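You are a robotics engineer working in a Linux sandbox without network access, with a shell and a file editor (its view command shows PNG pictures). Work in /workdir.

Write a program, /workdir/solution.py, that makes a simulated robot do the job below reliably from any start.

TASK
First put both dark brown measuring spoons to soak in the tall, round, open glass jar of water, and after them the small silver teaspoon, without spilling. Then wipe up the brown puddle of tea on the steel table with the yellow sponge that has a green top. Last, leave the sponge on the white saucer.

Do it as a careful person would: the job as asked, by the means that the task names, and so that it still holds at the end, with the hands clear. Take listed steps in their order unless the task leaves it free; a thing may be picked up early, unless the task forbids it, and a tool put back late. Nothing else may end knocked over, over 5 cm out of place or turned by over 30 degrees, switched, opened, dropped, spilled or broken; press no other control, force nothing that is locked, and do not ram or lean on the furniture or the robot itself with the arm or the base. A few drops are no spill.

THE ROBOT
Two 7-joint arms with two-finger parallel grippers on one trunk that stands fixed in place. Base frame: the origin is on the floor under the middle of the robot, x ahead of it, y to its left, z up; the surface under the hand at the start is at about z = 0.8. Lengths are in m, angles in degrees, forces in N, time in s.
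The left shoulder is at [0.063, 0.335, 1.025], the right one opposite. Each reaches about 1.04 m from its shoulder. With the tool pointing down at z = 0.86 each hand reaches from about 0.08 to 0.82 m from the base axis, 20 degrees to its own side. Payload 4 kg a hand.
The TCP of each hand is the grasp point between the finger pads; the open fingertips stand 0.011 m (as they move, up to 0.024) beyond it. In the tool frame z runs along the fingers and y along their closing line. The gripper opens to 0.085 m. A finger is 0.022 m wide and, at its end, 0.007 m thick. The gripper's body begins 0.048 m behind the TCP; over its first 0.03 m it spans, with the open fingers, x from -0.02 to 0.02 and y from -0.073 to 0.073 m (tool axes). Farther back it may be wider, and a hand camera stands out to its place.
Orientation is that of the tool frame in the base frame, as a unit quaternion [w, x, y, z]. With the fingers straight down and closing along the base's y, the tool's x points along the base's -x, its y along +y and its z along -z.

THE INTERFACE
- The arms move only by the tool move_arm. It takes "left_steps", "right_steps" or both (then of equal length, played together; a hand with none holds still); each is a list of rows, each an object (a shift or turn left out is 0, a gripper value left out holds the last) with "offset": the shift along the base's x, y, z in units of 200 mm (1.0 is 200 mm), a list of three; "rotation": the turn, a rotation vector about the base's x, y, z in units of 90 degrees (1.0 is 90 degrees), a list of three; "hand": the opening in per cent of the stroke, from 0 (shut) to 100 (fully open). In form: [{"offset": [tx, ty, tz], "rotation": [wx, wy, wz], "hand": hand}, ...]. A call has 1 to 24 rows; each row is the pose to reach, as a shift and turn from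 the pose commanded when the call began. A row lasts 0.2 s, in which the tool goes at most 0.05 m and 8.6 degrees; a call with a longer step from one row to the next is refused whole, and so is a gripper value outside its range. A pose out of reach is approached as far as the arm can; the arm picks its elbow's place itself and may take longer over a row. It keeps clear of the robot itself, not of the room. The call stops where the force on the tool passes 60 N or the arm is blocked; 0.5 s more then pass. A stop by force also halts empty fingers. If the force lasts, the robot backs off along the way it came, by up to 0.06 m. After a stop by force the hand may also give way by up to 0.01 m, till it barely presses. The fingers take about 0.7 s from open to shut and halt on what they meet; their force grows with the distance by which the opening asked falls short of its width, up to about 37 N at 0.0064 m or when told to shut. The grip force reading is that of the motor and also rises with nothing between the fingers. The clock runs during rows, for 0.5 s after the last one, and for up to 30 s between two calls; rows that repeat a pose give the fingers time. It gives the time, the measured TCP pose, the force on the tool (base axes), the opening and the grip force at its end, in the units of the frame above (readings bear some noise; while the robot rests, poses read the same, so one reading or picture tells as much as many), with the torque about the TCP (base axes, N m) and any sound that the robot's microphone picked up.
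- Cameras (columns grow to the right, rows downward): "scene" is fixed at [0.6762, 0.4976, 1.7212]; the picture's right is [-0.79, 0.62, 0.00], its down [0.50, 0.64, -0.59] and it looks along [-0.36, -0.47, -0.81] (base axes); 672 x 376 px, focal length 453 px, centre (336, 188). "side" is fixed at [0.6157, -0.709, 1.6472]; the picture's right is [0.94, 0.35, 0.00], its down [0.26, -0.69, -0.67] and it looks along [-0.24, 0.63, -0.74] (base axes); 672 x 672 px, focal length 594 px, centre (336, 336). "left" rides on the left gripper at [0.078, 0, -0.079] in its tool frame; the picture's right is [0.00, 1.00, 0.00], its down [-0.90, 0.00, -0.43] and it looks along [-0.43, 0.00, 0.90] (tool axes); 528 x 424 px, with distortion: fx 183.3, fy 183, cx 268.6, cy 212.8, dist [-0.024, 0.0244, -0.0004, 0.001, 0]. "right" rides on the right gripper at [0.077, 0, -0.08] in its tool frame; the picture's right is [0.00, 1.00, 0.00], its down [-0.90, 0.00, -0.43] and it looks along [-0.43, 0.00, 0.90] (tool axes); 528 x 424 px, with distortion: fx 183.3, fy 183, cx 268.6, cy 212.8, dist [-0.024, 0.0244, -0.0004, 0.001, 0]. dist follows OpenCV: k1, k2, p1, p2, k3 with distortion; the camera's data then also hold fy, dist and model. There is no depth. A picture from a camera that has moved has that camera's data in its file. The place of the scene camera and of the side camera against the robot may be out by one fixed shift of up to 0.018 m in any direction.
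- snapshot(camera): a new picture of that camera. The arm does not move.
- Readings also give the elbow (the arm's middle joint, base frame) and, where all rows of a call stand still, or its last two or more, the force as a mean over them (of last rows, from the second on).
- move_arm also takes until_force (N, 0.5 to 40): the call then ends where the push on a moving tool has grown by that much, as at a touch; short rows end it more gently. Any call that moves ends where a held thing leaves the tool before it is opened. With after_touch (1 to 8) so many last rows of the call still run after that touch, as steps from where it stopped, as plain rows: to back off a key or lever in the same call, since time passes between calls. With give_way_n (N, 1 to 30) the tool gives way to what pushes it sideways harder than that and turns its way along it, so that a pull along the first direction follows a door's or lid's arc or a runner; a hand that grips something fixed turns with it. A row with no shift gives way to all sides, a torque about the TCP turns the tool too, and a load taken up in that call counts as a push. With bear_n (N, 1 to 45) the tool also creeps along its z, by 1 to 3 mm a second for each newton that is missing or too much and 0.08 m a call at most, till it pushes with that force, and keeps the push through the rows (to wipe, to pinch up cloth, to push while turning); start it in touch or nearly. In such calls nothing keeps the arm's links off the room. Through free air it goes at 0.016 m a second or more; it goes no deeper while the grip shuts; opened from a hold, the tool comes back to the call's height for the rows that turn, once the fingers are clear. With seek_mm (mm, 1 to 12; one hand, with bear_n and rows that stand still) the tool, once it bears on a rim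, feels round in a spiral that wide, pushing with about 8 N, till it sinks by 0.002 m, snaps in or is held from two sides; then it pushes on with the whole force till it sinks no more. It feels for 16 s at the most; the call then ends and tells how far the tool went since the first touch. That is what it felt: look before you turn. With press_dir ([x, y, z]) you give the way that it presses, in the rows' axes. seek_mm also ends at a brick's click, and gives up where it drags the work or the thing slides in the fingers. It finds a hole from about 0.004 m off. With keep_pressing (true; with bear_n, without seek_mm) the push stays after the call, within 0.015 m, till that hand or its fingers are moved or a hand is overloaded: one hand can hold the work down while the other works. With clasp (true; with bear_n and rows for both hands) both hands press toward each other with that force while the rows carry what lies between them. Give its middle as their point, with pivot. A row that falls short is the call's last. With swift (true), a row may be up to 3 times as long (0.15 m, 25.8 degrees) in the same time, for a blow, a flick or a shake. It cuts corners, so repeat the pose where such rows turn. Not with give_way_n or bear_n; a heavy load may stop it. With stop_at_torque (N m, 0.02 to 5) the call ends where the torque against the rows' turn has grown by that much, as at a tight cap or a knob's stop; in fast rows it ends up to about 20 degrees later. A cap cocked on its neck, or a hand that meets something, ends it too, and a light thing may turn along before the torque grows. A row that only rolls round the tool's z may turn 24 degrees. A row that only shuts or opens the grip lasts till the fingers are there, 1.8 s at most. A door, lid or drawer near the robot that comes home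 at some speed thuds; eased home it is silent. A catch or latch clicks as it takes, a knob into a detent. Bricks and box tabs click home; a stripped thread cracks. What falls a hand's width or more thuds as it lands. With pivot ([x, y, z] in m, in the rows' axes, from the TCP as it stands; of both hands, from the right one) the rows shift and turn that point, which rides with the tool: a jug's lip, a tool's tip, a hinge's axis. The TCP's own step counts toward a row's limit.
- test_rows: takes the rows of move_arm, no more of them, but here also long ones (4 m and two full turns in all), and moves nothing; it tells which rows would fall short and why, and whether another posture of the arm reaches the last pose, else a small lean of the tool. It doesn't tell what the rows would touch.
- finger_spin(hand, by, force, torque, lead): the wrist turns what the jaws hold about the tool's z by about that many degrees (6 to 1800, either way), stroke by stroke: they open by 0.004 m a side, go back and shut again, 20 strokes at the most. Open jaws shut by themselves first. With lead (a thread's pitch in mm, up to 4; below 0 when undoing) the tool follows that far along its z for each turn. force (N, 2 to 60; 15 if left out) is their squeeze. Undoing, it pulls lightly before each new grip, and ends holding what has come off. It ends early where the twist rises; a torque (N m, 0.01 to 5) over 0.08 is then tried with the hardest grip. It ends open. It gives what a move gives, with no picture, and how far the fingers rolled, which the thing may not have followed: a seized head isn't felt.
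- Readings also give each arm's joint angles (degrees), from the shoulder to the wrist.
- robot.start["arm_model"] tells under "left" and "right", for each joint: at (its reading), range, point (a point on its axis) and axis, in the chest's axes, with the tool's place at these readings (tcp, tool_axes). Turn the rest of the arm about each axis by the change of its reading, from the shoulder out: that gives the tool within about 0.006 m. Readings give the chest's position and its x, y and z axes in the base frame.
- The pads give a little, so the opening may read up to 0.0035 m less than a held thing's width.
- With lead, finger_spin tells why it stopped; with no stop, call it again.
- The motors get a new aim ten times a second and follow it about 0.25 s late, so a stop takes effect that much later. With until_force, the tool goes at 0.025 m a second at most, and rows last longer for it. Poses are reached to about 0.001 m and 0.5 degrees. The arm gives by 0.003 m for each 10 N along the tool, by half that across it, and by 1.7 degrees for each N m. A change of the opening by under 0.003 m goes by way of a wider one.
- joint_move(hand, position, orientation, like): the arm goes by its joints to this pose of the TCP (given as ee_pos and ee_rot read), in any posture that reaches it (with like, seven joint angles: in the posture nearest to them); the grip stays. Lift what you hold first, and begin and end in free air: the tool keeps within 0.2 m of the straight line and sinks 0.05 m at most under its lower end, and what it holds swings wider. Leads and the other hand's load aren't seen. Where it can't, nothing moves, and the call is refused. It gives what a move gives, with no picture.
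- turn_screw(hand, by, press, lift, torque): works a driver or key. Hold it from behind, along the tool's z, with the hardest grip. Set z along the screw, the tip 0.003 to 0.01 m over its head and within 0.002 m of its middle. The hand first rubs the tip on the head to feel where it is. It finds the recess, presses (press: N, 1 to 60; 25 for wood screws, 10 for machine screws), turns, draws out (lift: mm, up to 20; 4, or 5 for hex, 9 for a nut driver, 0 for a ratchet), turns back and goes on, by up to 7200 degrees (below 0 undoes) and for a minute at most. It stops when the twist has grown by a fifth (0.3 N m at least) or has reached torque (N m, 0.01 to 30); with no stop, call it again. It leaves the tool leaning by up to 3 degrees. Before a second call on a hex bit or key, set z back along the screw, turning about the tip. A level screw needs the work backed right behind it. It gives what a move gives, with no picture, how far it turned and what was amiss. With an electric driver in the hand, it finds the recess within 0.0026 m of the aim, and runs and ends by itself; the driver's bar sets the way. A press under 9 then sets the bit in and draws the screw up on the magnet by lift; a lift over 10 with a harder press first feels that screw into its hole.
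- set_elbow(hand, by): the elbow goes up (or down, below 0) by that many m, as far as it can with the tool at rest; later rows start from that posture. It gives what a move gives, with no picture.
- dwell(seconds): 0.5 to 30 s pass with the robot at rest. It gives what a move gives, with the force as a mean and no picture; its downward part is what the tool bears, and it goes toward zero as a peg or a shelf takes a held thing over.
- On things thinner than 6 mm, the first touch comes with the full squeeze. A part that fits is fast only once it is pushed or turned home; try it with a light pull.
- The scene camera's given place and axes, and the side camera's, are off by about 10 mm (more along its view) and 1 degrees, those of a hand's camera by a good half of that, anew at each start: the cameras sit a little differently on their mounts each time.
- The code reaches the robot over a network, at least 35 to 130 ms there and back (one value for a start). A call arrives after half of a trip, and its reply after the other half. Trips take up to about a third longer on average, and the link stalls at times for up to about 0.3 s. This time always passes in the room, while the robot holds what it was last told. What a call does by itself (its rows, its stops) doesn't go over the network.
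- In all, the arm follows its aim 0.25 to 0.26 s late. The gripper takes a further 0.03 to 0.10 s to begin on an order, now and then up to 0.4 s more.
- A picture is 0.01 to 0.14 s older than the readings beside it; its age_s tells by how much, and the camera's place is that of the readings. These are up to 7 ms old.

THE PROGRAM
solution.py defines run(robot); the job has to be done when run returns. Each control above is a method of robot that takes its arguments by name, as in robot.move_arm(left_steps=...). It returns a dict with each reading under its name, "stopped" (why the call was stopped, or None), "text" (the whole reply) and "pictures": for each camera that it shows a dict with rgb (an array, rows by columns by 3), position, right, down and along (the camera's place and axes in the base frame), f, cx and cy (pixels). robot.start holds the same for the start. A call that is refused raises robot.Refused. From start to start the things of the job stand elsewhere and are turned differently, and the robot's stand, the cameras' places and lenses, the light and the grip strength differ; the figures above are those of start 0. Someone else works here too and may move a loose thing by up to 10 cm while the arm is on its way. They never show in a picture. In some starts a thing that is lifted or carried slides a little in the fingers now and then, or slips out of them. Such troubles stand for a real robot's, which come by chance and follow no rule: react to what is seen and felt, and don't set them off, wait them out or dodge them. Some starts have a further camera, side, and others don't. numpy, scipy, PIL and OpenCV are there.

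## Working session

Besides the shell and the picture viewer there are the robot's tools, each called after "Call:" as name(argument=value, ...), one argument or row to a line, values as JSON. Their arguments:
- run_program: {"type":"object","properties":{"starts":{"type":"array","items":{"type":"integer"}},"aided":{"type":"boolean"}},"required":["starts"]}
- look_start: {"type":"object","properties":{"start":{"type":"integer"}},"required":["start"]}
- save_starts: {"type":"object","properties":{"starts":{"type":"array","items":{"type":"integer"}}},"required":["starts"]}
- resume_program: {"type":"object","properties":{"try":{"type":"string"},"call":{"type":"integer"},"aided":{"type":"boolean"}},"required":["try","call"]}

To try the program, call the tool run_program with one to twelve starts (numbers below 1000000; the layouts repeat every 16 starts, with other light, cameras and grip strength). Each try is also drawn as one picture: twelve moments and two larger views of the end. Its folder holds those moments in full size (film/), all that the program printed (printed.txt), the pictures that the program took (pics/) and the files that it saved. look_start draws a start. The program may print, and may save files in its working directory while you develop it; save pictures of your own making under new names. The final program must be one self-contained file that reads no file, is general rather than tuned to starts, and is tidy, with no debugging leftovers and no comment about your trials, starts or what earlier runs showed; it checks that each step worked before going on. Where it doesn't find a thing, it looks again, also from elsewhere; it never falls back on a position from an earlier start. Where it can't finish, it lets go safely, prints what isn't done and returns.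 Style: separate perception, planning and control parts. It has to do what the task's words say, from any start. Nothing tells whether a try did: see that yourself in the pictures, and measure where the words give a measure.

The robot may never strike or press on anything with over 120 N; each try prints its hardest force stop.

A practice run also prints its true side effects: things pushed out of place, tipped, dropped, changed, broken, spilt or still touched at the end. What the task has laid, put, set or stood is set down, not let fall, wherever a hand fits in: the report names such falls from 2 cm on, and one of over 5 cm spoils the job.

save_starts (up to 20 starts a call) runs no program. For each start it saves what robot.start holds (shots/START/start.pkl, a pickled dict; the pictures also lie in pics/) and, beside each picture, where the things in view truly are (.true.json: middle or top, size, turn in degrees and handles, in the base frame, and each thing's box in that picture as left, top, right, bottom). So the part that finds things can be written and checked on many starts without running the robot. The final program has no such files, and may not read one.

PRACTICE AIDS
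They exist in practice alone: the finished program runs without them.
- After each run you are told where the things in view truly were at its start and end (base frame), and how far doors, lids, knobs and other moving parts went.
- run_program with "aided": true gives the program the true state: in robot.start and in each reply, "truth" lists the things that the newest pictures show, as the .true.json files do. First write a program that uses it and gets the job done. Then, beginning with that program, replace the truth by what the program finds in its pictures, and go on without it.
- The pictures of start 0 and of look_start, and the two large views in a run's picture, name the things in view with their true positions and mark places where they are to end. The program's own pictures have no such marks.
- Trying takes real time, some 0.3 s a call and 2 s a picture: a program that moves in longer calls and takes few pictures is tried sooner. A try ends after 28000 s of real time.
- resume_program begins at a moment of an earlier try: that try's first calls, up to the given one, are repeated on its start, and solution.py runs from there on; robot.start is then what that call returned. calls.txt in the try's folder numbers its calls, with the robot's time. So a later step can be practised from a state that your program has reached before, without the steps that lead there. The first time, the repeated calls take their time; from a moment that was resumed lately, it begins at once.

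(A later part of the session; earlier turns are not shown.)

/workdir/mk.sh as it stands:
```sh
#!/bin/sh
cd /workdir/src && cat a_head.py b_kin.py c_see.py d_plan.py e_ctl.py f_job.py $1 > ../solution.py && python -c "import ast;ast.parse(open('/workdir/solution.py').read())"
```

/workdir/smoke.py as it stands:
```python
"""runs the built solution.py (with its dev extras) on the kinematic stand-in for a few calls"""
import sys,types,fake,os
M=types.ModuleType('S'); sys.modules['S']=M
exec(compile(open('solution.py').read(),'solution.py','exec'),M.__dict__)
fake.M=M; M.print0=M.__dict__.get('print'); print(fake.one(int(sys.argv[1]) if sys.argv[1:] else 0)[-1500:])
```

```bash
cd /workdir && cat src/e_ctl.py
```

```text
# ======================================================================================
# Control
# ======================================================================================

class Setback(Exception):
    """A step did not work out; the table has to be looked at again."""


@dataclass
class Load:
    """What a hand holds: points on it in the tool frame, the grasp that took it, and where the hand last had it."""
    points: np.ndarray
    grasp: Grasp
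    last_pose: np.ndarray


class Arm:
    """Moves one arm through poses and keeps its latest readings."""

    MAX_ROWS = 20

    def __init__(self, robot, side):
        self.robot, self.side = robot, side
        self.reply = robot.start
        self.mount = stated_mount(robot.start["pictures"][side], self.pose)
        self.load = None

    def view(self):
        return View(self.robot.snapshot(camera=self.side)["pictures"][self.side], self.pose, self.mount)

    def reading(self, name):
        return self.reply[f"{self.side}_{name}"]

    @property
    def opening(self):
        return self.reading("opening")

    @property
    def pose(self):
        """The measured pose."""
        w, x, y, z = self.reading("ee_rot")
        turned = Rotation.from_quat([x, y, z, w]) * Rotation.from_euler("y", 180, degrees=True)
        yaw, roll, pitch = turned.as_euler("ZXY", degrees=True)
        pose = np.array([*self.reading("ee_pos"), yaw, -pitch, roll])
        swing = bearing(pose[:3] - WRIST_TO_TCP * tool_axes(pose)[:, 2] - shoulder(self.side))
        rough = rough_yaw(self.side, MIRROR[self.side] * swing, self.reading("joint angles")[6])
        pose[3] = rough + wrap(yaw - rough)
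        return pose

    @property
    def line(self):
        """Shoulder, elbow, wrist and TCP."""
        pose = self.pose
        return np.array([shoulder(self.side), self.reading("elbow"), pose[:3] - WRIST_TO_TCP * tool_axes(pose)[:, 2], pose[:3]])

    @property
    def body(self):
        """Points on the hand and on what it holds, in the tool frame."""
        return np.vstack([hand_points(self.opening), *([self.load.points] if self.load else [])])

    def is_at(self, pose, tolerance, turn_tolerance):
        turned = Rotation.from_matrix(tool_axes(pose) @ tool_axes(self.pose).T).magnitude()
        return np.linalg.norm(pose[:3] - self.pose[:3]) < tolerance and np.degrees(turned) < turn_tolerance

    def play(self, poses, opening=None, **options):
        """One call of move_arm. Returns why it did not get to the last pose, or None."""
        offsets = (poses[:, :3] - self.pose[:3]) / 0.2
        turns = Rotation.from_matrix(tool_axes(poses) @ tool_axes(self.pose).T).as_rotvec(degrees=True) / 90
        rows = [{"offset": offset.tolist(), "rotation": rotation.tolist()} for offset, rotation in zip(offsets, turns)]
        if opening is not None:
            rows[0]["hand"] = stroke_percent(opening)
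        try:
            self.reply = self.robot.move_arm(**{f"{self.side}_steps": rows}, **options)
        except self.robot.Refused as refusal:
            return str(refusal)
        stopped = self.reply["stopped"]
        if self.load:
            self.load.last_pose = self.pose
            if self.opening < THINNEST_HANDLE or "left the tool" in (stopped or ""):
                self.load, stopped = None, "what it held slipped out"
        if not stopped and not self.is_at(poses[-1], 0.02 if "bear_n" in options else 0.007, 3.0):
            stopped = "the arm fell short"
        return stopped

    def follow(self, waypoints, step=None, turn_step=7.5, opening=None, **options):
        """Goes through the waypoints, easing in and out. Returns why it did not arrive, or None."""
        waypoints = np.vstack([self.pose, waypoints])
        lengths = path_lengths(waypoints, step or (0.03 if self.load else 0.04), turn_step)
        if lengths[-1] < 0.07 and opening is None:
            return None
        calls = int(np.ceil(lengths[-1] / (self.MAX_ROWS - 2)))
        for begin, end in itertools.pairwise(np.linspace(0, lengths[-1], calls + 1)):
            rows = np.arange(int(np.ceil(end - begin)) + 2)
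            speed = np.minimum(np.minimum(rows + 1, rows[::-1] + 1) / 3, 1)
            poses = poses_along(waypoints, lengths, begin + (end - begin) * np.cumsum(speed) / speed.sum())
            if stopped := self.play(poses, opening, **options):
                return stopped
            opening = None
        return None

    def move(self, waypoints, **options):
        if stopped := self.follow(waypoints, **options):
            raise Setback(f"the {self.side} arm did not arrive: {stopped}")

    def touch(self, waypoints, step, force=2.5):
        """Creeps through the waypoints; True if it met something on the way."""
        stopped = self.follow(waypoints, step=step, turn_step=2.0, until_force=force)
        if stopped and "as much as was asked" not in stopped:
            raise Setback(f"the {self.side} arm did not arrive: {stopped}")
        return bool(stopped)

    def rise(self, height):
        self.move(shifted(self.pose, dz=height), step=0.015)

    def trim(self, goal):
        """Takes out what the arm is off by, at the end of a move."""
        if not self.is_at(goal, 0.0015, 1.0):
            self.move(goal, step=0.01)

    def straighten(self):
        """The elbow creeps round from move to move, but the plans count on it being up. Needs free air."""
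        if abs(self.reading("joint angles")[2]) > 30:
            with contextlib.suppress(self.robot.Refused):
                self.reply = self.robot.joint_move(
                    hand=self.side, position=list(self.reading("ee_pos")), orientation=list(self.reading("ee_rot")),
                    like=np.nan_to_num(joint_angles(self.side, self.pose)[0]).tolist())

    def set_opening(self, opening):
        self.reply = self.robot.move_arm(**{f"{self.side}_steps": [{"hand": stroke_percent(opening)}]})

    def let_go(self, opening):
        self.load = None
        self.set_opening(opening)


def stroke_percent(opening):
    return float(np.clip(100 * opening / FULL_OPENING, 0, 100))
```

```bash
cd /workdir && cat src/f_job.py
```

```text
# ======================================================================================
# The job
# ======================================================================================

SPOONS_TO_SOAK = {MEASURING_SPOON: 2, TEASPOON: 1}
WIPING_FORCE = 6.0
ABOVE_SPONGE = -0.28

# Poses (x, y, z, yaw, pitch) from which the hand cameras see the table; the sets are used in turn.
SURVEYS = (
    {"right": ((0.45, -0.22, 1.12, -60, 0), (0.58, -0.10, 1.10, -180, -10), (0.40, -0.36, 1.10, -180, 0)),
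     "left": ((0.45, 0.25, 1.12, 60, 0), (0.60, 0.22, 1.10, 180, -10), (0.36, 0.12, 1.10, 180, 0),
              (0.38, 0.42, 1.10, 180, 0))},
    {"right": ((0.55, -0.36, 1.11, -150, 0), (0.56, -0.02, 1.11, -220, 0), (0.34, -0.12, 1.10, -150, 0)),
     "left": ((0.56, 0.42, 1.11, 150, 0), (0.58, 0.08, 1.11, 220, 0), (0.44, 0.18, 1.10, 270, 0),
              (0.32, 0.28, 1.10, 150, 0))},
)


def needed(thing, trouble):
    if thing is None:
        raise Setback(trouble)
    return thing


class Job:
    """The left hand does the spoons and the right hand the sponge. Each step can be run again after a setback."""

    def __init__(self, robot):
        self.robot = robot
        self.left, self.right = self.arms = Arm(robot, "left"), Arm(robot, "right")
        self.scene = Scene()
        self.soaking = {kind.name: 0 for kind in SPOONS_TO_SOAK}
        self.last_load, self.last_tried = {}, None
        self.surveys = itertools.cycle(SURVEYS)
        self.sidesteps = (0.012 * np.append(heading(angle), 0) for angle in itertools.count(0, 137))

    # ---- Getting about ----

    def space(self, arm, *handled):
        other = self.right if arm is self.left else self.left
        return Space(self.scene, arm.side, other.line, arm.load and arm.load.points, handled)

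    def cruise(self, arm):
        return LOW_CRUISE if arm is self.right and arm.load else HIGH_CRUISE

    def go(self, arm, way, opening=None):
        arm.move(needed(way, f"the {arm.side} hand has no free way"), opening=opening)
        if not arm.load and arm.pose[2] > HANDLES_TOP_Z + 0.07:
            arm.straighten()

    def travel(self, arm, goal, *handled, opening=None):
        self.go(arm, self.space(arm, *handled).route(arm.pose, goal, arm.body, self.cruise(arm)), opening)

    def park(self, arm):
        outward = -MIRROR[arm.side]
        goal = np.array([0.45, 0.42 * outward, 1.13, outward * np.clip(outward * arm.pose[3], 60, 270), 0, 0])
        if not arm.is_at(goal, 0.06, 15):
            self.travel(arm, goal)

    def go_to_look(self, arm, targets, spots, liked_yaw=None, opening=None):
        self.go(arm, way_to_look(self.space(arm), arm.pose, arm.body, self.cruise(arm), targets, spots, liked_yaw,
                                 lowest=-0.15 if arm.load else -0.55), opening)

    def look(self, arm, targets, spots, **options):
        """A view of the targets from near the first good spot, never twice from the very same place."""
        self.go_to_look(arm, targets, spots + next(self.sidesteps), **options)
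        return arm.view().down_to(ABOVE_SPONGE) if arm.load else arm.view()

    def look_down_on(self, arm, middle, radius, heights=(0.24, 0.3), **options):
        outward = bearing(middle - shoulder(arm.side)[:2])
        return self.look(arm, ring(middle, radius, TABLE_Z), spots_over(middle, heights, outward), **options)

    def look_from_both_sides(self, arm, targets, heights, **options):
        """Two views, from a little to the left and to the right of the targets."""
        middle = targets[:, :2].mean(0)
        outward = bearing(middle - shoulder(arm.side)[:2])
        return [self.look(arm, targets, spots_over(middle + aside * heading(outward + 90), heights, outward), **options)
                for aside in (0.045, -0.045)]

    # ---- Finding the things ----

    def sweep(self):
        """Views of the whole table, for each arm."""
        views = {arm: [] for arm in self.arms}
        survey = next(self.surveys)
        for arm in (self.right, self.left):
            for pose in np.pad(survey[arm.side], ((0, 0), (0, 1))):
                with contextlib.suppress(Setback):
                    self.go(arm, self.space(arm).route(arm.pose, pose, hand_points(FULL_OPENING), HIGH_CRUISE), FULL_OPENING)
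                    views[arm].append(arm.view())
            self.park(arm)
        return views

    def get_bearings(self):
        """The first look at the table, which also calibrates the hand cameras."""
        first = {arm: View(self.robot.start["pictures"][arm.side], arm.pose, arm.mount) for arm in self.arms}
        calibrations = {arm: Calibration([first[arm], *views]) for arm, views in self.sweep().items()}

        def all_views():
            return [view.with_mount(camera.mount) for camera in calibrations.values() for view in camera.views]

        landmarks = find_landmarks(all_views())
        for arm, camera in calibrations.items():
            camera.refine(landmarks)
            arm.mount = camera.mount
        self.find_things(all_views())

    def find_things(self, views):
        scene = self.scene
        if (jar := find_jar(views, TABLE_GRID, scene.jar)) is not None:
            scene.jar = jar
        if (saucer := find_saucer(views, TABLE_GRID)) is not None:
            scene.saucer = saucer
        scene.sponge = find_sponge(views, TABLE_GRID, scene.saucer) or scene.sponge
        scene.spoons, scene.guesses = [], scene.spoons
        guesses = []
        for kind in SPOONS_TO_SOAK:
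            if count := self.still_to_soak(kind):
                for rank, (sure, spoon) in enumerate(possible_spoons(views, kind, TABLE_GRID, count, scene)[:count + 2]):
                    (scene.spoons if sure >= 1 and rank < count else guesses).append(spoon)
        scene.guesses = guesses
        if scene.puddle is None:
            scene.puddle = scene.tea = find_puddle(views, scene.sponge)
        scene.note_open_ground()
        if scene.open_ground and not self.last_load:
            scene.front_x = min(x for x, _ in scene.open_ground)

    def look_into_jar(self):
        """Two views from over the jar, which tell where it is and how the measuring spoons stand in it."""
        scene, jar = self.scene, needed(self.scene.jar, "the jar is not found")
        targets = np.vstack([ring(jar, JAR_RADIUS, TABLE_Z), [[*jar, JAR_RIM_Z]]])
        views = self.look_from_both_sides(self.left, targets, (0.37, 0.41), liked_yaw=180)
        scene.jar = needed(find_jar(views, grid_round(jar, 0.17), jar), "the jar is not where it was")
        scene.standing = find_standing(views, scene.jar)
        return views

    # ---- The spoons ----

    def still_to_soak(self, kind):
        return SPOONS_TO_SOAK[kind] - self.soaking[kind.name]

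    def soak_spoons(self):
        """Sees to it that all spoons soak in the jar, one kind after the other."""
        needed(self.scene.jar, "the jar is not found")
        if self.last_load:
            self.look_into_jar()
        for kind in SPOONS_TO_SOAK:
            while self.still_to_soak(kind):
                if spoon := self.look_for_spoon(kind):
                    self.dip_spoon(self.pick_spoon(kind, spoon))
                elif not self.fell_into_jar(kind):
                    raise Setback(f"no {kind.name} is found")
                self.soaking[kind.name] += 1
                self.check_spoons_soak()

    def fell_into_jar(self, kind):
        """For a spoon that is not found on the table: it was last held over the jar and, unless silver, shows in it."""
        if kind.name not in self.last_load:
            return False
        pose = self.last_load[kind.name].last_pose
        lost_over_jar = distance(pose, self.scene.jar) < 0.8 * kind.length and pose[2] > JAR_RIM_Z - 0.03
        return lost_over_jar and (not kind.dark or len(self.scene.standing) > self.soaking[kind.name])

    def check_spoons_soak(self):
        """Each spoon that was put in has to be seen in the jar, or else nowhere round it."""
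        scene = self.scene
        self.park(self.right)
        views = self.look_into_jar()
        for kind in SPOONS_TO_SOAK:
            if self.soaking[kind.name] > (len(scene.standing) if kind.dark else 0):
                known = scene.lying(kind)
                seen = find_spoons(views, kind, grid_round(scene.jar, 0.24), len(known) + 1, scene)
                if any(all(distance(spoon.middle, other.middle) > 0.02 for other in known) for spoon in seen):
                    self.soaking[kind.name] -= 1
                    raise Setback(f"a {kind.name} did not stay in the jar")

    def look_for_spoon(self, kind):
        """Looks at the known spoons, where the hand last had one, and at the guesses.

        The spoons come from left to right, but one that has just been tried in vain comes last.
        """
        places = sorted(self.scene.lying(kind), key=lambda spoon: (spoon.lies_like(self.last_tried), -spoon.middle[1]))
        if load := self.last_load.get(kind.name):
            places.append(Spoon(kind, load.last_pose[:2], load.last_pose[3] + 180))
        for place in places + of_kind(kind, self.scene.guesses):
            with contextlib.suppress(Setback):
                return self.look_at_spoon(kind, place)
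        return None

    def look_at_spoon(self, kind, spoon):
        """The spoon of this kind that now lies nearest to the given one, seen from close by."""
        views = self.look_from_both_sides(self.left, np.array([spoon.point(0), spoon.point(kind.length)]), (0.24, 0.3),
                                          liked_yaw=(spoon.angle + 180) % 360)
        seen = find_spoons(views, kind, grid_round(spoon.middle, 0.22), self.still_to_soak(kind), self.scene)
        self.scene.update_spoons(seen)
        return needed(best_of((-distance(other.middle, spoon.middle), other) for other in seen),
                      f"the {kind.name} is not where it was")

    def pick_spoon(self, kind, spoon):
        """A spoon that touches another thing, or that the hand can't get at, is first dragged into the open."""
        arm, self.last_tried = self.left, spoon
        for careful in (True, True, False, False):
            space = self.space(arm, spoon)
            grasp = spoon_grasp(space, spoon)
            tangled = careful and space.gap_to_things(spoon.points()) < 0
            if (grasp is None or tangled) and (drag := plan_drag(space, spoon)):
                self.drag(spoon, *drag)
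            elif (self.reach_down(spoon, needed(grasp, f"the hand can't get at the {kind.name}"))
                  and still_there(arm.view().down_to(0.28), SPOON_OUTLINES[spoon.kind], spoon.place, 0.004)):
                return self.pinch(spoon, grasp)
            else:
                arm.rise(0.05)
            spoon = self.look_at_spoon(kind, spoon)
        raise Setback(f"the fingers don't get round the {kind.name}")

    def drag(self, spoon, grasp, shift):
        arm = self.left
        if self.reach_down(spoon, grasp, tolerance=0.002 if grasp.opening else 0.005):
            self.shut_fingers()
            arm.move(shifted(arm.pose, *shift), step=0.006)
            arm.set_opening(grasp.opening)
            spoon.middle = spoon.middle + shift
        arm.rise(0.05)

    def reach_down(self, spoon, grasp, tolerance=0.002):
        """Lowers the fingertips till they touch; False if they land on something too early."""
        arm = self.left
        self.travel(arm, grasp.above(0.04), spoon, opening=grasp.opening)
        arm.trim(grasp.above(0.04))
        if not arm.touch(grasp.above(0.005), 0.005):
            arm.touch(grasp.above(-0.005), 0.001)
        return arm.pose[2] < grasp.pose[2] + tolerance

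    def shut_fingers(self):
        """The tips reach farther as they shut, so the hand first gives them room."""
        self.left.move(shifted(self.left.pose, dz=0.0008), step=0.002)
        self.left.set_opening(0)

    def pinch(self, spoon, grasp):
        arm, kind = self.left, spoon.kind
        self.shut_fingers()
        if not THINNEST_HANDLE < arm.opening < kind.width(kind.grip_at) + 0.004:
            arm.set_opening(grasp.opening)
            raise Setback(f"the fingers missed the {kind.name}")
        hold = Hold.taken(spoon, grasp.pose)
        arm.load = self.last_load[kind.name] = Load(hold.points(), grasp, arm.pose)
        self.scene.spoons.remove(spoon)
        arm.rise(0.05)
        return hold

    def jar_has_moved(self, may_be_hidden=False):
        jar, view = self.scene.jar, self.right.view()
        if still_there(view, WATER_OUTLINE, np.append(jar, 0), 0.004):
            return False
        found = find_jar([view], grid_round(jar, 0.17), jar)
        self.scene.jar = jar if found is None and may_be_hidden else needed(found, "the jar is not where it was")
        return distance(jar, self.scene.jar) > 0.005

    def dip_spoon(self, hold):
        """Lowers the spoon into the jar, bowl first and as far as the hand fits, and lets go there.

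        The right camera watches the jar, which the left one can't see meanwhile.
        """
        arm, yaw, blocked = self.left, None, []
        for _ in range(8):
            dip = needed(plan_dip(self.space(arm, self.scene.jar), hold, yaw, blocked), "the spoon has no way into the jar")
            yaw = dip.release[3]
            self.travel(arm, dip.over)
            arm.trim(dip.over)
            self.go_to_look(self.right, ring(self.scene.jar, 0.08, WATER_Z), spots_beside_jar(self.scene.jar, yaw))
            jar_moved = self.jar_has_moved()
            planned, hold = hold, needed(find_hold(arm.view(), hold, arm.opening), "the spoon is not seen in the fingers")
            arm.load.points = hold.points()
            if jar_moved or np.linalg.norm(hold.bowl - planned.bowl) > 0.003:
                continue
            arm.touch(dip.release, 0.005)
            short = arm.pose[2] - dip.release[2]
            if short > 0.01 and dip.bowl_z + short > WATER_Z - 0.015:
                blocked.append(dip.spot)
            elif not self.jar_has_moved(may_be_hidden=True):
                arm.let_go(release_opening(hold))
                return arm.rise(0.08)
            arm.move(dip.over, step=0.015)
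        raise Setback("the spoon does not go down into the jar")

    # ---- The sponge ----

    def pick_sponge(self, tea=None):
        """A sponge that lies askew never quite fits its outline from close by, so the last try does without that."""
        arm, scene = self.right, self.scene
        self.park(self.left)
        sponge = needed(scene.sponge, "the sponge is not found")
        for by_touch_alone in (False, False, True):
            view = self.look_down_on(arm, sponge.middle, 0.055, opening=FULL_OPENING)
            sponge = scene.sponge = needed(find_sponge([view], grid_round(sponge.middle, 0.19), scene.saucer),
                                           "the sponge is not where it was")
            handled = (sponge, scene.saucer) if sponge.raised else (sponge,)
            grasp = needed(sponge_grasp(self.space(arm, *handled), sponge, tea), "the hand can't get at the sponge")
            self.travel(arm, grasp.above(0.045), *handled)
            seen = still_there(arm.view().down_to(0.4), SPONGE_OUTLINES[sponge.bottom_z], sponge.place, 0.004)
            if (seen or by_touch_alone) and not arm.touch(grasp.pose, 0.005):
                arm.set_opening(SPONGE_SQUEEZE)
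                arm.load, scene.sponge = Load(sponge_points(), grasp, arm.pose), None
                arm.rise(0.04)
                return self.check_sponge_held()
            arm.move(grasp.above(0.06), step=0.015)
        raise Setback("the fingers don't get round the sponge")

    def check_sponge_held(self):
        if not sponge_in_fingers(self.right.view()):
            raise Setback("the sponge does not sit well in the fingers")

    def wipe_up(self):
        arm, scene = self.right, self.scene
        puddle = needed(scene.puddle, "the puddle is not found")
        if not arm.load:
            self.pick_sponge(scene.tea)
        for _ in range(3):
            self.wipe(needed(wiping_strokes(self.space(arm), scene.tea, arm.pose[3], arm.load.grasp.pose[4]),
                             "there is no room to wipe"))
            views = self.look_from_both_sides(arm, ring(puddle.mean(0), 0.05, TABLE_Z), (0.25, 0.3))
            scene.tea = find_tea_left(views, puddle)
            if not len(scene.tea):
                return
        raise Setback("tea is still left on the table")

    def wipe(self, strokes):
        arm = self.right
        self.travel(arm, shifted(strokes[0], dz=0.035))
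        if not arm.touch(shifted(strokes[0], dz=-0.006), 0.003):
            raise Setback("the sponge did not meet the table")
        arm.move(shifted(strokes[1:], dz=arm.pose[2] - strokes[0, 2]), step=0.01, bear_n=WIPING_FORCE)
        arm.rise(0.05)
        self.check_sponge_held()

    def leave_sponge_on_saucer(self):
        arm, scene = self.right, self.scene
        needed(scene.saucer, "the saucer is not found")
        if not arm.load:
            self.pick_sponge()
        for _ in range(3):
            view = self.look_down_on(arm, scene.saucer, 0.06, heights=(0.27, 0.32))
            scene.saucer = needed(find_saucer([view], grid_round(scene.saucer, 0.2)), "the saucer is not where it was")
            grasp = needed(saucer_grasp(self.space(arm, scene.saucer), arm.pose[3], arm.load.grasp.pose[4]),
                           "the hand can't get over the saucer")
            self.travel(arm, grasp.above(0.045), scene.saucer)
            if still_there(arm.view().down_to(ABOVE_SPONGE), SAUCER_OUTLINE, np.append(scene.saucer, 0), 0.006):
                self.set_down(arm, grasp)
                return self.check_sponge_on_saucer()
        raise Setback("the saucer is not under the sponge")

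    def check_sponge_on_saucer(self):
        scene = self.scene
        views, grid = [self.look_down_on(self.right, scene.saucer, SAUCER_RADIUS)], grid_round(scene.saucer, 0.2)
        scene.saucer = needed(find_saucer(views, grid), "the saucer is not where it was")
        scene.sponge = needed(find_sponge(views, grid, scene.saucer), "the sponge is not seen on the saucer")
        if distance(scene.sponge.middle, scene.saucer) > 0.022:
            raise Setback("the sponge is off the saucer's middle")

    # ---- Setting down, and starting over ----

    def set_down(self, arm, grasp):
        """Lowers what the hand holds till it rests, and only then opens."""
        arm.touch(grasp.above(-0.015), 0.003, force=2.0)
        arm.move(shifted(arm.pose, dz=0.0012), step=0.002)
        arm.let_go(grasp.opening)
        arm.rise(0.06)

    def clear_hands(self):
        """Puts back what a hand holds, and takes both hands away from the table."""
        for arm in (self.right, self.left):
            with contextlib.suppress(Setback):
                arm.rise(height_to_get_clear(arm.pose, arm.body, self.scene.jar))
                if arm.load:
                    self.travel(arm, arm.load.grasp.above(0.05))
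                    self.set_down(arm, arm.load.grasp)
            for _ in range(2):
                with contextlib.suppress(Setback):
                    self.park(arm)

    def persist(self, step, tries):
        """Runs a step; after a setback it looks the table over and runs it again. True once it has worked.

        A fit or a plan that breaks down on what the pictures show counts as a setback too.
        """
        for attempt in range(tries):
            try:
                if attempt:
                    self.clear_hands()
                    self.find_things([view for views in self.sweep().values() for view in views])
                step()
                return True
            except (Setback, IndexError, ValueError) as setback:
                print(f"Setback: {setback}.")
        self.clear_hands()
        return False


def run(robot):
    job = Job(robot)
    steps = (("find the things", job.get_bearings, 2),
             ("put all the spoons to soak", job.soak_spoons, 14),
             ("wipe up the tea", job.wipe_up, 7),
             ("leave the sponge on the saucer", job.leave_sponge_on_saucer, 7))
    not_done = [name for name, step, tries in steps if not job.persist(step, tries)]
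    job.clear_hands()
    print("Not done: " + "; ".join(not_done) + "." if not_done else "The job is done.")
```

```bash
cd /workdir && cat src/x_spy.py | head -80; (time python fake2.py 100 160 > /tmp/f2.txt 2>&1); grep -c "job is done" /tmp/f2.txt; grep -E "Not done|Traceback" /tmp/f2.txt | sort | uniq -c; df -h /workdir | tail -1
```

```text
import pickle,time,traceback,sys
LOG=[];OUT=open('dbg.txt','w')
np.set_printoptions(precision=4,suppress=True,linewidth=250)
def D(*a): OUT.write(' '.join(map(str,a))+'\n'); OUT.flush()
def chain():
    f=sys._getframe(2); n=[]
    while f:
        if isinstance(f.f_locals.get('self'),Job) and not f.f_code.co_name.startswith('<'): n.append(f.f_code.co_name)
        f=f.f_back
    return [x for x in n if x not in('go','look','look_from_both_sides','go_to_look','look_down_on','travel','persist')] or ['-']
class Spy:
    def __init__(s,robot):
        s.r=robot; s.start=robot.start; s.Refused=robot.Refused; s.last=robot.start
        for c,p in s.start['pictures'].items(): s.keep(c,'start',p,s.start)
    def keep(s,c,tag,pic,r):
        T=r.get('truth'); T=T['things'] if isinstance(T,dict) else T
        LOG.append(dict(cam=c,tag=tag,pic=pic,truth=T,read={a:v for a,v in s.last.items() if a not in('pictures','text','truth')},
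            mount={a.side:a.mount for a in JOB[0].arms} if JOB else None,scene=plain(JOB[0].scene) if JOB else None))
        if T and tag not in('start','sweep'): D('    truth',[(t['name'][:5],t['centre'],t.get('yaw'),t.get('tilt')) for t in T if any(n in t['name'] for n in('spoon','jar','sponge','saucer'))])
    def __getattr__(s,n):
        def f(**k):
            r=getattr(s.r,n)(**k); tag=chain()[0]
            if n=='snapshot':
                D(f"  pic {len(LOG)} {k['camera']} {tag}"); s.keep(k['camera'],tag,r['pictures'][k['camera']],r)
            else:
                s.last=r; h='left' if 'left_steps' in k or k.get('hand')=='left' else 'right'
                D(f"  {r['time']:6.1f} {tag[:14]:14} {h[0]} {len(k.get(h+'_steps',[])):2} {''.join(x[0].upper() for x in k if 'steps' not in x):1} p{r[h+'_ee_pos']} q{[round(x) for x in r[h+'_joint angles']]} F{r[h+'_force']} w{r[h+'_opening']} g{r[h+'_grasp_force']} {(r['stopped'] or '')[:80]} {r.get('sound','')}")
            return r
        return f
def plain(x):
    if isinstance(x,SpoonKind): return x.name+('' if x.bowl_depth>0 else ' down')
    if isinstance(x,Hold): return dict(kind=plain(x.kind),axes=x.axes,origin=x.origin)
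    if hasattr(x,'__dataclass_fields__'): return {k:plain(getattr(x,k)) for k in x.__dataclass_fields__}
    if isinstance(x,(list,tuple)): return [plain(v) for v in x]
    return x
def brief(x):
    if isinstance(x,Spoon): return f'{plain(x.kind)}{x.place}'
    if isinstance(x,Hold): return f'hold bowl{x.bowl} end{x.end} ang {x.angle:.1f}'
    if isinstance(x,(list,tuple)): return '['+', '.join(brief(v) for v in x)+']'
    if isinstance(x,np.ndarray) and x.size>40: return f'{x.shape} mean {x.mean(0)}'
    if isinstance(x,Outline): return 'outline'
    if isinstance(x,float): return f'{x:.3f}'
    return ' '.join(str(x).split())
def traced(name):
    g=globals()[name]
    def f(*a,**k):
        t=time.process_time(); r=g(*a,**k); D(f'    {name} {brief(r)} ({time.process_time()-t:.1f}s)')
        if name=='find_hold' and LOG: LOG[-1]['hold']=plain(a[1])
        return r
    globals()[name]=f
for _n in [n for n in list(globals()) if n.startswith('find_')]+'possible_spoons still_there sponge_in_fingers plan_dip plan_drag spoon_grasp sponge_grasp saucer_grasp wiping_strokes'.split(): traced(_n)
JOB=[]
_init=Job.__init__
def _j(s,robot): _init(s,robot); JOB[:]=[s]
Job.__init__=_j
_si=Setback.__init__
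def _s(s,*a): _si(s,*a); D('SETBACK',*a)
Setback.__init__=_s
def print(*a,_p=print,**k):
    _p(*a,**k)
    if not k and sys.exc_info()[0] not in (None,Setback): D('EXC',traceback.format_exc()); _p('EXC',traceback.format_exc()[-300:])
_run=run
def run(robot):
    LOG.clear(); JOB.clear(); spy=Spy(robot)
    try: _run(spy)
    except Exception: D(traceback.format_exc()); print('EXC',traceback.format_exc()[-400:])
    print('t',spy.last['time'])
    for e in LOG: e['pic']={**e['pic'],'rgb':cv2.imencode('.png',e['pic']['rgb'])[1]}
    pickle.dump(LOG,open('log.pkl','wb'))
60
/dev/vda        252G  3.1G   79G   4% /
real	1m43.294s
user	3m21.727s
sys	0m2.993s
```

```bash
cd /workdir && ./mk.sh x_spy.py && python smoke.py 2>&1 | tail -3
```

```text
  carry over 0.009 max 0.009 end -0.244 mean+ 0.000 n 39 top 1.07 0.0s
  The job is done.
  t 236.29999999999993
```

Call:
run_program(
  starts=[66,67,68,69,70,71,72,73,74,75,76,77],
  aided=true,
)

```text
start 66: the program ran to its end; ended at 379 s after 182 calls; force stops 0; side effects: none; picture: runs/027_start66/film.png
truly, at the start (base frame, m): measuring spoon middle [0.423, 0.199, 0.803], turned 0.0 degrees; glass storage jar middle [0.726, 0.331, 0.882], turned -95.0 degrees; measuring spoon middle [0.42, 0.128, 0.803], turned 0.0 degrees; teaspoon middle [0.416, 0.455, 0.807], turned -89.0 degrees; sponge middle [0.348, -0.073, 0.816]; saucer middle [0.375, -0.381, 0.81], turned -90.0 degrees
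truly, at the end (base frame, m): measuring spoon middle [0.737, 0.333, 0.887], turned 151.0 degrees; glass storage jar middle [0.726, 0.331, 0.882], turned -95.0 degrees; measuring spoon middle [0.724, 0.309, 0.898], turned -178.0 degrees; teaspoon middle [0.74, 0.321, 0.868], turned 79.0 degrees; sponge middle [0.382, -0.382, 0.827]; saucer middle [0.375, -0.381, 0.81], turned -90.0 degrees; soaking tub middle [0.457, 0.705, 0.847], turned -89.0 degrees; rock sugar tub middle [0.7, -0.56, 0.835], turned -87.0 degrees
truly, parts that move: front handle of the herb box turns from 0 (shut) to 95 (open) degrees: 0 at the start, 0 to 0 on the way, 0 at the end; front handle of the second large storage box turns from 0 (shut) to 95 (open) degrees: 0 at the start, 0 to 0 on the way, 0 at the end; front handle of the first large storage box turns from 0 (shut) to 95 (open) degrees: 0 at the start, 0 to 0 on the way, 0 at the end
Setback: the teaspoon is not where it was.
The job is done.
t 379.1

start 67: the program ran to its end; ended at 288 s after 147 calls; force stops 0; side effects: none; picture: runs/027_start67/film.png
truly, at the start (base frame, m): measuring spoon middle [0.423, 0.149, 0.803], turned 0.0 degrees; glass storage jar middle [0.695, 0.229, 0.882], turned 52.0 degrees; measuring spoon middle [0.42, 0.078, 0.803], turned 0.0 degrees; teaspoon middle [0.461, 0.465, 0.807], turned -108.0 degrees; sponge middle [0.466, -0.032, 0.816]; saucer middle [0.444, -0.228, 0.81], turned 109.0 degrees
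truly, at the end (base frame, m): measuring spoon middle [0.697, 0.219, 0.886], turned 116.0 degrees; glass storage jar middle [0.695, 0.229, 0.882], turned 52.0 degrees; measuring spoon middle [0.72, 0.231, 0.895], turned 104.0 degrees; teaspoon middle [0.704, 0.214, 0.868], turned -170.0 degrees; sponge middle [0.445, -0.228, 0.827]; saucer middle [0.444, -0.228, 0.81], turned 109.0 degrees; soaking tub middle [0.457, 0.655, 0.847], turned -89.0 degrees; rock sugar tub middle [0.7, -0.61, 0.835], turned -87.0 degrees
truly, parts that move: front handle of the herb box turns from 0 (shut) to 95 (open) degrees: 0 at the start, 0 to 0 on the way, 0 at the end; front handle of the second large storage box turns from 0 (shut) to 95 (open) degrees: 0 at the start, 0 to 0 on the way, 0 at the end; front handle of the first large storage box turns from 0 (shut) to 95 (open) degrees: 0 at the start, 0 to 0 on the way, 0 at the end
The job is done.
t 288.4

start 68: the program ran to its end; ended at 1136 s after 569 calls; force stops 0; side effects: spoon on the floor; picture: runs/027_start68/film.png
truly, at the start (base frame, m): measuring spoon middle [0.473, 0.249, 0.803], turned 0.0 degrees; glass storage jar middle [0.6, 0.05, 0.882], turned 64.0 degrees; measuring spoon middle [0.47, 0.178, 0.803], turned 0.0 degrees; teaspoon middle [0.423, 0.37, 0.807], turned -13.0 degrees; sponge middle [0.393, 0.058, 0.816]; saucer middle [0.456, -0.202, 0.81], turned 23.0 degrees
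truly, at the end (base frame, m): measuring spoon middle [0.604, 0.036, 0.887], turned 102.0 degrees; glass storage jar middle [0.6, 0.05, 0.882], turned 64.0 degrees; measuring spoon middle [0.137, 0.334, 0.011], turned -98.0 degrees; teaspoon middle [0.423, 0.37, 0.807], turned -13.0 degrees; sponge middle [0.454, -0.203, 0.827]; saucer middle [0.456, -0.202, 0.81], turned 23.0 degrees; rock sugar tub middle [0.75, -0.51, 0.835], turned -87.0 degrees
truly, parts that move: front handle of the herb box turns from 0 (shut) to 95 (open) degrees: 0 at the start, 0 to 0 on the way, 0 at the end
Setback: the left arm did not arrive: what it held slipped out.
Setback: the left arm did not arrive: what it held slipped out.
Setback: the left arm did not arrive: what it held slipped out.
Setback: no measuring spoon is found.
Setback: no measuring spoon is found.
Setback: no measuring spoon is found.
Setback: no measuring spoon is found.
Setback: no measuring spoon is found.
Setback: no measuring spoon is found.
Setback: no measuring spoon is found.
Setback: no measuring spoon is found.
Setback: no measuring spoon is found.
Setback: no measuring spoon is found.
Setback: no measuring spoon is found.
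Not done: put all the spoons to soak.
t 1135.8

start 69: the program ran to its end; ended at 294 s after 145 calls; force stops 0; side effects: none; picture: runs/027_start69/film.png
truly, at the start (base frame, m): measuring spoon middle [0.423, 0.149, 0.803], turned 0.0 degrees; glass storage jar middle [0.539, 0.283, 0.882], turned -155.0 degrees; measuring spoon middle [0.42, 0.078, 0.803], turned 0.0 degrees; teaspoon middle [0.376, 0.276, 0.807], turned -172.0 degrees; sponge middle [0.417, -0.056, 0.816]; saucer middle [0.418, -0.415, 0.81], turned 133.0 degrees
truly, at the end (base frame, m): measuring spoon middle [0.539, 0.274, 0.886], turned 96.0 degrees; glass storage jar middle [0.539, 0.283, 0.882], turned -155.0 degrees; measuring spoon middle [0.567, 0.259, 0.896], turned 101.0 degrees; teaspoon middle [0.54, 0.264, 0.868], turned 155.0 degrees; sponge middle [0.418, -0.416, 0.827]; saucer middle [0.418, -0.415, 0.81], turned 133.0 degrees; soaking tub middle [0.457, 0.655, 0.847], turned -89.0 degrees; rock sugar tub middle [0.7, -0.61, 0.835], turned -87.0 degrees
truly, parts that move: front handle of the herb box turns from 0 (shut) to 95 (open) degrees: 0 at the start, 0 to 0 on the way, 0 at the end
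The job is done.
t 293.7

start 70: the program ran to its end; ended at 298 s after 150 calls; force stops 0; side effects: none; picture: runs/027_start70/film.png
truly, at the start (base frame, m): measuring spoon middle [0.373, 0.199, 0.803], turned 0.0 degrees; glass storage jar middle [0.619, 0.288, 0.882], turned 142.0 degrees; measuring spoon middle [0.37, 0.128, 0.803], turned 0.0 degrees; teaspoon middle [0.302, 0.382, 0.807], turned -36.0 degrees; sponge middle [0.282, -0.172, 0.816]; saucer middle [0.314, -0.344, 0.81], turned 3.0 degrees
truly, at the end (base frame, m): measuring spoon middle [0.631, 0.289, 0.888], turned 150.0 degrees; glass storage jar middle [0.619, 0.288, 0.882], turned 142.0 degrees; measuring spoon middle [0.625, 0.258, 0.892], turned 155.0 degrees; teaspoon middle [0.631, 0.276, 0.867], turned 58.0 degrees; sponge middle [0.315, -0.345, 0.827]; saucer middle [0.314, -0.344, 0.81], turned 3.0 degrees; rock sugar tub middle [0.65, -0.56, 0.835], turned -87.0 degrees; soaking tub middle [0.407, 0.705, 0.847], turned -89.0 degrees
truly, parts that move: front handle of the herb box turns from 0 (shut) to 95 (open) degrees: 0 at the start, 0 to 0 on the way, 0 at the end; front handle of the second large storage box turns from 0 (shut) to 95 (open) degrees: 0 at the start, 0 to 0 on the way, 0 at the end; front handle of the first large storage box turns from 0 (shut) to 95 (open) degrees: 0 at the start, 0 to 0 on the way, 0 at the end
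The job is done.
t 297.5

start 71: the program ran to its end; ended at 290 s after 147 calls; force stops 0; side effects: none; picture: runs/027_start71/film.png
truly, at the start (base frame, m): measuring spoon middle [0.473, 0.149, 0.803], turned 0.0 degrees; glass storage jar middle [0.805, 0.2, 0.882], turned 140.0 degrees; measuring spoon middle [0.47, 0.078, 0.803], turned 0.0 degrees; teaspoon middle [0.458, 0.314, 0.807], turned 134.0 degrees; sponge middle [0.432, -0.153, 0.816]; saucer middle [0.521, -0.435, 0.81], turned -1.0 degrees
truly, at the end (base frame, m): measuring spoon middle [0.817, 0.198, 0.886], turned 148.0 degrees; glass storage jar middle [0.805, 0.2, 0.882], turned 140.0 degrees; measuring spoon middle [0.807, 0.172, 0.891], turned 153.0 degrees; teaspoon middle [0.822, 0.191, 0.869], turned 86.0 degrees; sponge middle [0.52, -0.434, 0.827]; saucer middle [0.521, -0.435, 0.81], turned -1.0 degrees; soaking tub middle [0.507, 0.655, 0.847], turned -89.0 degrees
truly, parts that move: front handle of the herb box turns from 0 (shut) to 95 (open) degrees: 0 at the start, 0 to 0 on the way, 0 at the end; front handle of the second large storage box turns from 0 (shut) to 95 (open) degrees: 0 at the start, 0 to 0 on the way, 0 at the end; front handle of the first large storage box turns from 0 (shut) to 95 (open) degrees: 0 at the start, 0 to 0 on the way, 0 at the end
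The job is done.
t 289.9

start 72: the program ran to its end; ended at 297 s after 150 calls; force stops 0; side effects: none; picture: runs/027_start72/film.png
truly, at the start (base frame, m): measuring spoon middle [0.422, 0.199, 0.803], turned 0.0 degrees; glass storage jar middle [0.742, 0.368, 0.882], turned -103.0 degrees; measuring spoon middle [0.419, 0.128, 0.803], turned 0.0 degrees; teaspoon middle [0.361, 0.323, 0.807], turned 35.0 degrees; sponge middle [0.459, 0.033, 0.816]; saucer middle [0.488, -0.26, 0.81], turned 178.0 degrees
truly, at the end (base frame, m): measuring spoon middle [0.753, 0.367, 0.886], turned 162.0 degrees; glass storage jar middle [0.742, 0.368, 0.882], turned -103.0 degrees; measuring spoon middle [0.759, 0.339, 0.893], turned 166.0 degrees; teaspoon middle [0.758, 0.363, 0.868], turned 91.0 degrees; sponge middle [0.489, -0.259, 0.827]; saucer middle [0.488, -0.26, 0.81], turned 178.0 degrees; soaking tub middle [0.457, 0.705, 0.847], turned -89.0 degrees; rock sugar tub middle [0.7, -0.56, 0.835], turned -87.0 degrees
truly, parts that move: front handle of the herb box turns from 0 (shut) to 95 (open) degrees: 0 at the start, 0 to 0 on the way, 0 at the end; front handle of the second large storage box turns from 0 (shut) to 95 (open) degrees: 0 at the start, 0 to 0 on the way, 0 at the end; front handle of the first large storage box turns from 0 (shut) to 95 (open) degrees: 0 at the start, 0 to 0 on the way, 0 at the end
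The job is done.
t 297.4

start 73: the program ran to its end; ended at 289 s after 137 calls; force stops 0; side effects: none; picture: runs/027_start73/film.png
truly, at the start (base frame, m): measuring spoon middle [0.423, 0.249, 0.803], turned 0.0 degrees; glass storage jar middle [0.651, 0.35, 0.882], turned 20.0 degrees; measuring spoon middle [0.42, 0.178, 0.803], turned 0.0 degrees; teaspoon middle [0.371, 0.377, 0.807], turned 141.0 degrees; sponge middle [0.416, 0.035, 0.816]; saucer middle [0.641, -0.293, 0.81], turned 93.0 degrees
truly, at the end (base frame, m): measuring spoon middle [0.662, 0.349, 0.886], turned 159.0 degrees; glass storage jar middle [0.651, 0.35, 0.882], turned 20.0 degrees; measuring spoon middle [0.672, 0.318, 0.895], turned 164.0 degrees; teaspoon middle [0.669, 0.344, 0.868], turned 91.0 degrees; sponge middle [0.64, -0.292, 0.827]; saucer middle [0.641, -0.293, 0.81], turned 93.0 degrees; rock sugar tub middle [0.7, -0.51, 0.835], turned -87.0 degrees; soaking tub middle [0.457, 0.755, 0.847], turned -89.0 degrees
truly, parts that move: front handle of the herb box turns from 0 (shut) to 95 (open) degrees: 0 at the start, 0 to 0 on the way, 0 at the end; front handle of the second large storage box turns from 0 (shut) to 95 (open) degrees: 0 at the start, 0 to 0 on the way, 0 at the end; front handle of the first large storage box turns from 0 (shut) to 95 (open) degrees: 0 at the start, 0 to 0 on the way, 0 at the end
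The job is done.
t 289.0

start 74: the program ran to its end; ended at 289 s after 140 calls; force stops 0; side effects: none; picture: runs/027_start74/film.png
truly, at the start (base frame, m): measuring spoon middle [0.423, 0.199, 0.803], turned 0.0 degrees; glass storage jar middle [0.581, 0.08, 0.882], turned 170.0 degrees; measuring spoon middle [0.42, 0.128, 0.803], turned 0.0 degrees; teaspoon middle [0.434, 0.432, 0.807], turned 96.0 degrees; sponge middle [0.365, 0.003, 0.816]; saucer middle [0.526, -0.405, 0.81], turned -67.0 degrees
truly, at the end (base frame, m): measuring spoon middle [0.587, 0.071, 0.886], turned 104.0 degrees; glass storage jar middle [0.581, 0.08, 0.882], turned 170.0 degrees; measuring spoon middle [0.563, 0.055, 0.893], turned 108.0 degrees; teaspoon middle [0.584, 0.063, 0.868], turned 32.0 degrees; sponge middle [0.527, -0.405, 0.827]; saucer middle [0.526, -0.405, 0.81], turned -67.0 degrees; soaking tub middle [0.457, 0.705, 0.847], turned -89.0 degrees; rock sugar tub middle [0.7, -0.56, 0.835], turned -87.0 degrees
truly, parts that move: front handle of the herb box turns from 0 (shut) to 95 (open) degrees: 0 at the start, 0 to 0 on the way, 0 at the end
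The job is done.
t 288.6

start 75: the program ran to its end; ended at 291 s after 156 calls; force stops 0; side effects: none; picture: runs/027_start75/film.png
truly, at the start (base frame, m): measuring spoon middle [0.423, 0.149, 0.803], turned 0.0 degrees; glass storage jar middle [0.677, -0.038, 0.882], turned 152.0 degrees; measuring spoon middle [0.42, 0.078, 0.803], turned 0.0 degrees; teaspoon middle [0.4, 0.24, 0.807], turned 9.0 degrees; sponge middle [0.485, -0.171, 0.816]; saucer middle [0.65, -0.336, 0.81], turned 162.0 degrees
truly, at the end (base frame, m): measuring spoon middle [0.683, -0.046, 0.886], turned 114.0 degrees; glass storage jar middle [0.677, -0.038, 0.882], turned 152.0 degrees; measuring spoon middle [0.666, -0.05, 0.896], turned 158.0 degrees; teaspoon middle [0.674, -0.047, 0.865], turned 36.0 degrees; sponge middle [0.65, -0.338, 0.827]; saucer middle [0.65, -0.336, 0.81], turned 162.0 degrees; soaking tub middle [0.457, 0.655, 0.847], turned -89.0 degrees; rock sugar tub middle [0.7, -0.61, 0.835], turned -87.0 degrees
truly, parts that move: front handle of the herb box turns from 0 (shut) to 95 (open) degrees: 0 at the start, 0 to 0 on the way, 0 at the end
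The job is done.
t 290.9

start 76: the program ran to its end; ended at 1593 s after 856 calls; force stops 0; side effects: none; picture: runs/027_start76/film.png
truly, at the start (base frame, m): measuring spoon middle [0.423, 0.199, 0.803], turned 0.0 degrees; glass storage jar middle [0.628, 0.034, 0.882], turned 119.0 degrees; measuring spoon middle [0.42, 0.128, 0.803], turned 0.0 degrees; teaspoon middle [0.469, 0.539, 0.807], turned 176.0 degrees; sponge middle [0.46, -0.012, 0.816]; saucer middle [0.523, -0.381, 0.81], turned -146.0 degrees
truly, at the end (base frame, m): measuring spoon middle [0.632, 0.025, 0.886], turned 103.0 degrees; glass storage jar middle [0.628, 0.034, 0.882], turned 119.0 degrees; measuring spoon middle [0.619, 0.032, 0.895], turned -75.0 degrees; teaspoon middle [0.633, 0.029, 0.861], turned 47.0 degrees; sponge middle [0.524, -0.381, 0.827]; saucer middle [0.523, -0.381, 0.81], turned -146.0 degrees; rock sugar tub middle [0.7, -0.56, 0.835], turned -87.0 degrees; soaking tub middle [0.451, 0.731, 0.847], turned -83.0 degrees
truly, parts that move: front handle of the herb box turns from 0 (shut) to 95 (open) degrees: 0 at the start, 0 to 0 on the way, 0 at the end
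Setback: the fingers don't get round the teaspoon.
Setback: the fingers don't get round the teaspoon.
Setback: the fingers don't get round the teaspoon.
Setback: the fingers don't get round the teaspoon.
Setback: the fingers don't get round the teaspoon.
Setback: the fingers don't get round the teaspoon.
Setback: the fingers don't get round the teaspoon.
Setback: the fingers don't get round the teaspoon.
Setback: the fingers don't get round the teaspoon.
Setback: the fingers don't get round the teaspoon.
Setback: the fingers don't get round the teaspoon.
Setback: the fingers don't get round the teaspoon.
The job is done.
t 1593.3

start 77: the program ran to its end; ended at 293 s after 148 calls; force stops 0; side effects: none; picture: runs/027_start77/film.png
truly, at the start (base frame, m): measuring spoon middle [0.472, 0.149, 0.803], turned 0.0 degrees; glass storage jar middle [0.731, 0.252, 0.882], turned -31.0 degrees; measuring spoon middle [0.469, 0.078, 0.803], turned 0.0 degrees; teaspoon middle [0.445, 0.451, 0.807], turned 23.0 degrees; sponge middle [0.628, -0.05, 0.816]; saucer middle [0.566, -0.416, 0.81], turned 68.0 degrees
truly, at the end (base frame, m): measuring spoon middle [0.743, 0.248, 0.886], turned 133.0 degrees; glass storage jar middle [0.731, 0.252, 0.882], turned -31.0 degrees; measuring spoon middle [0.73, 0.223, 0.893], turned 136.0 degrees; teaspoon middle [0.741, 0.239, 0.868], turned 56.0 degrees; sponge middle [0.568, -0.416, 0.827]; saucer middle [0.566, -0.416, 0.81], turned 67.0 degrees; soaking tub middle [0.507, 0.655, 0.847], turned -89.0 degrees
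truly, parts that move: front handle of the herb box turns from 0 (shut) to 95 (open) degrees: 0 at the start, 0 to 0 on the way, 0 at the end; front handle of the second large storage box turns from 0 (shut) to 95 (open) degrees: 0 at the start, 0 to 0 on the way, 0 at the end; front handle of the first large storage box turns from 0 (shut) to 95 (open) degrees: 0 at the start, 0 to 0 on the way, 0 at the end
The job is done.
t 293.2
```

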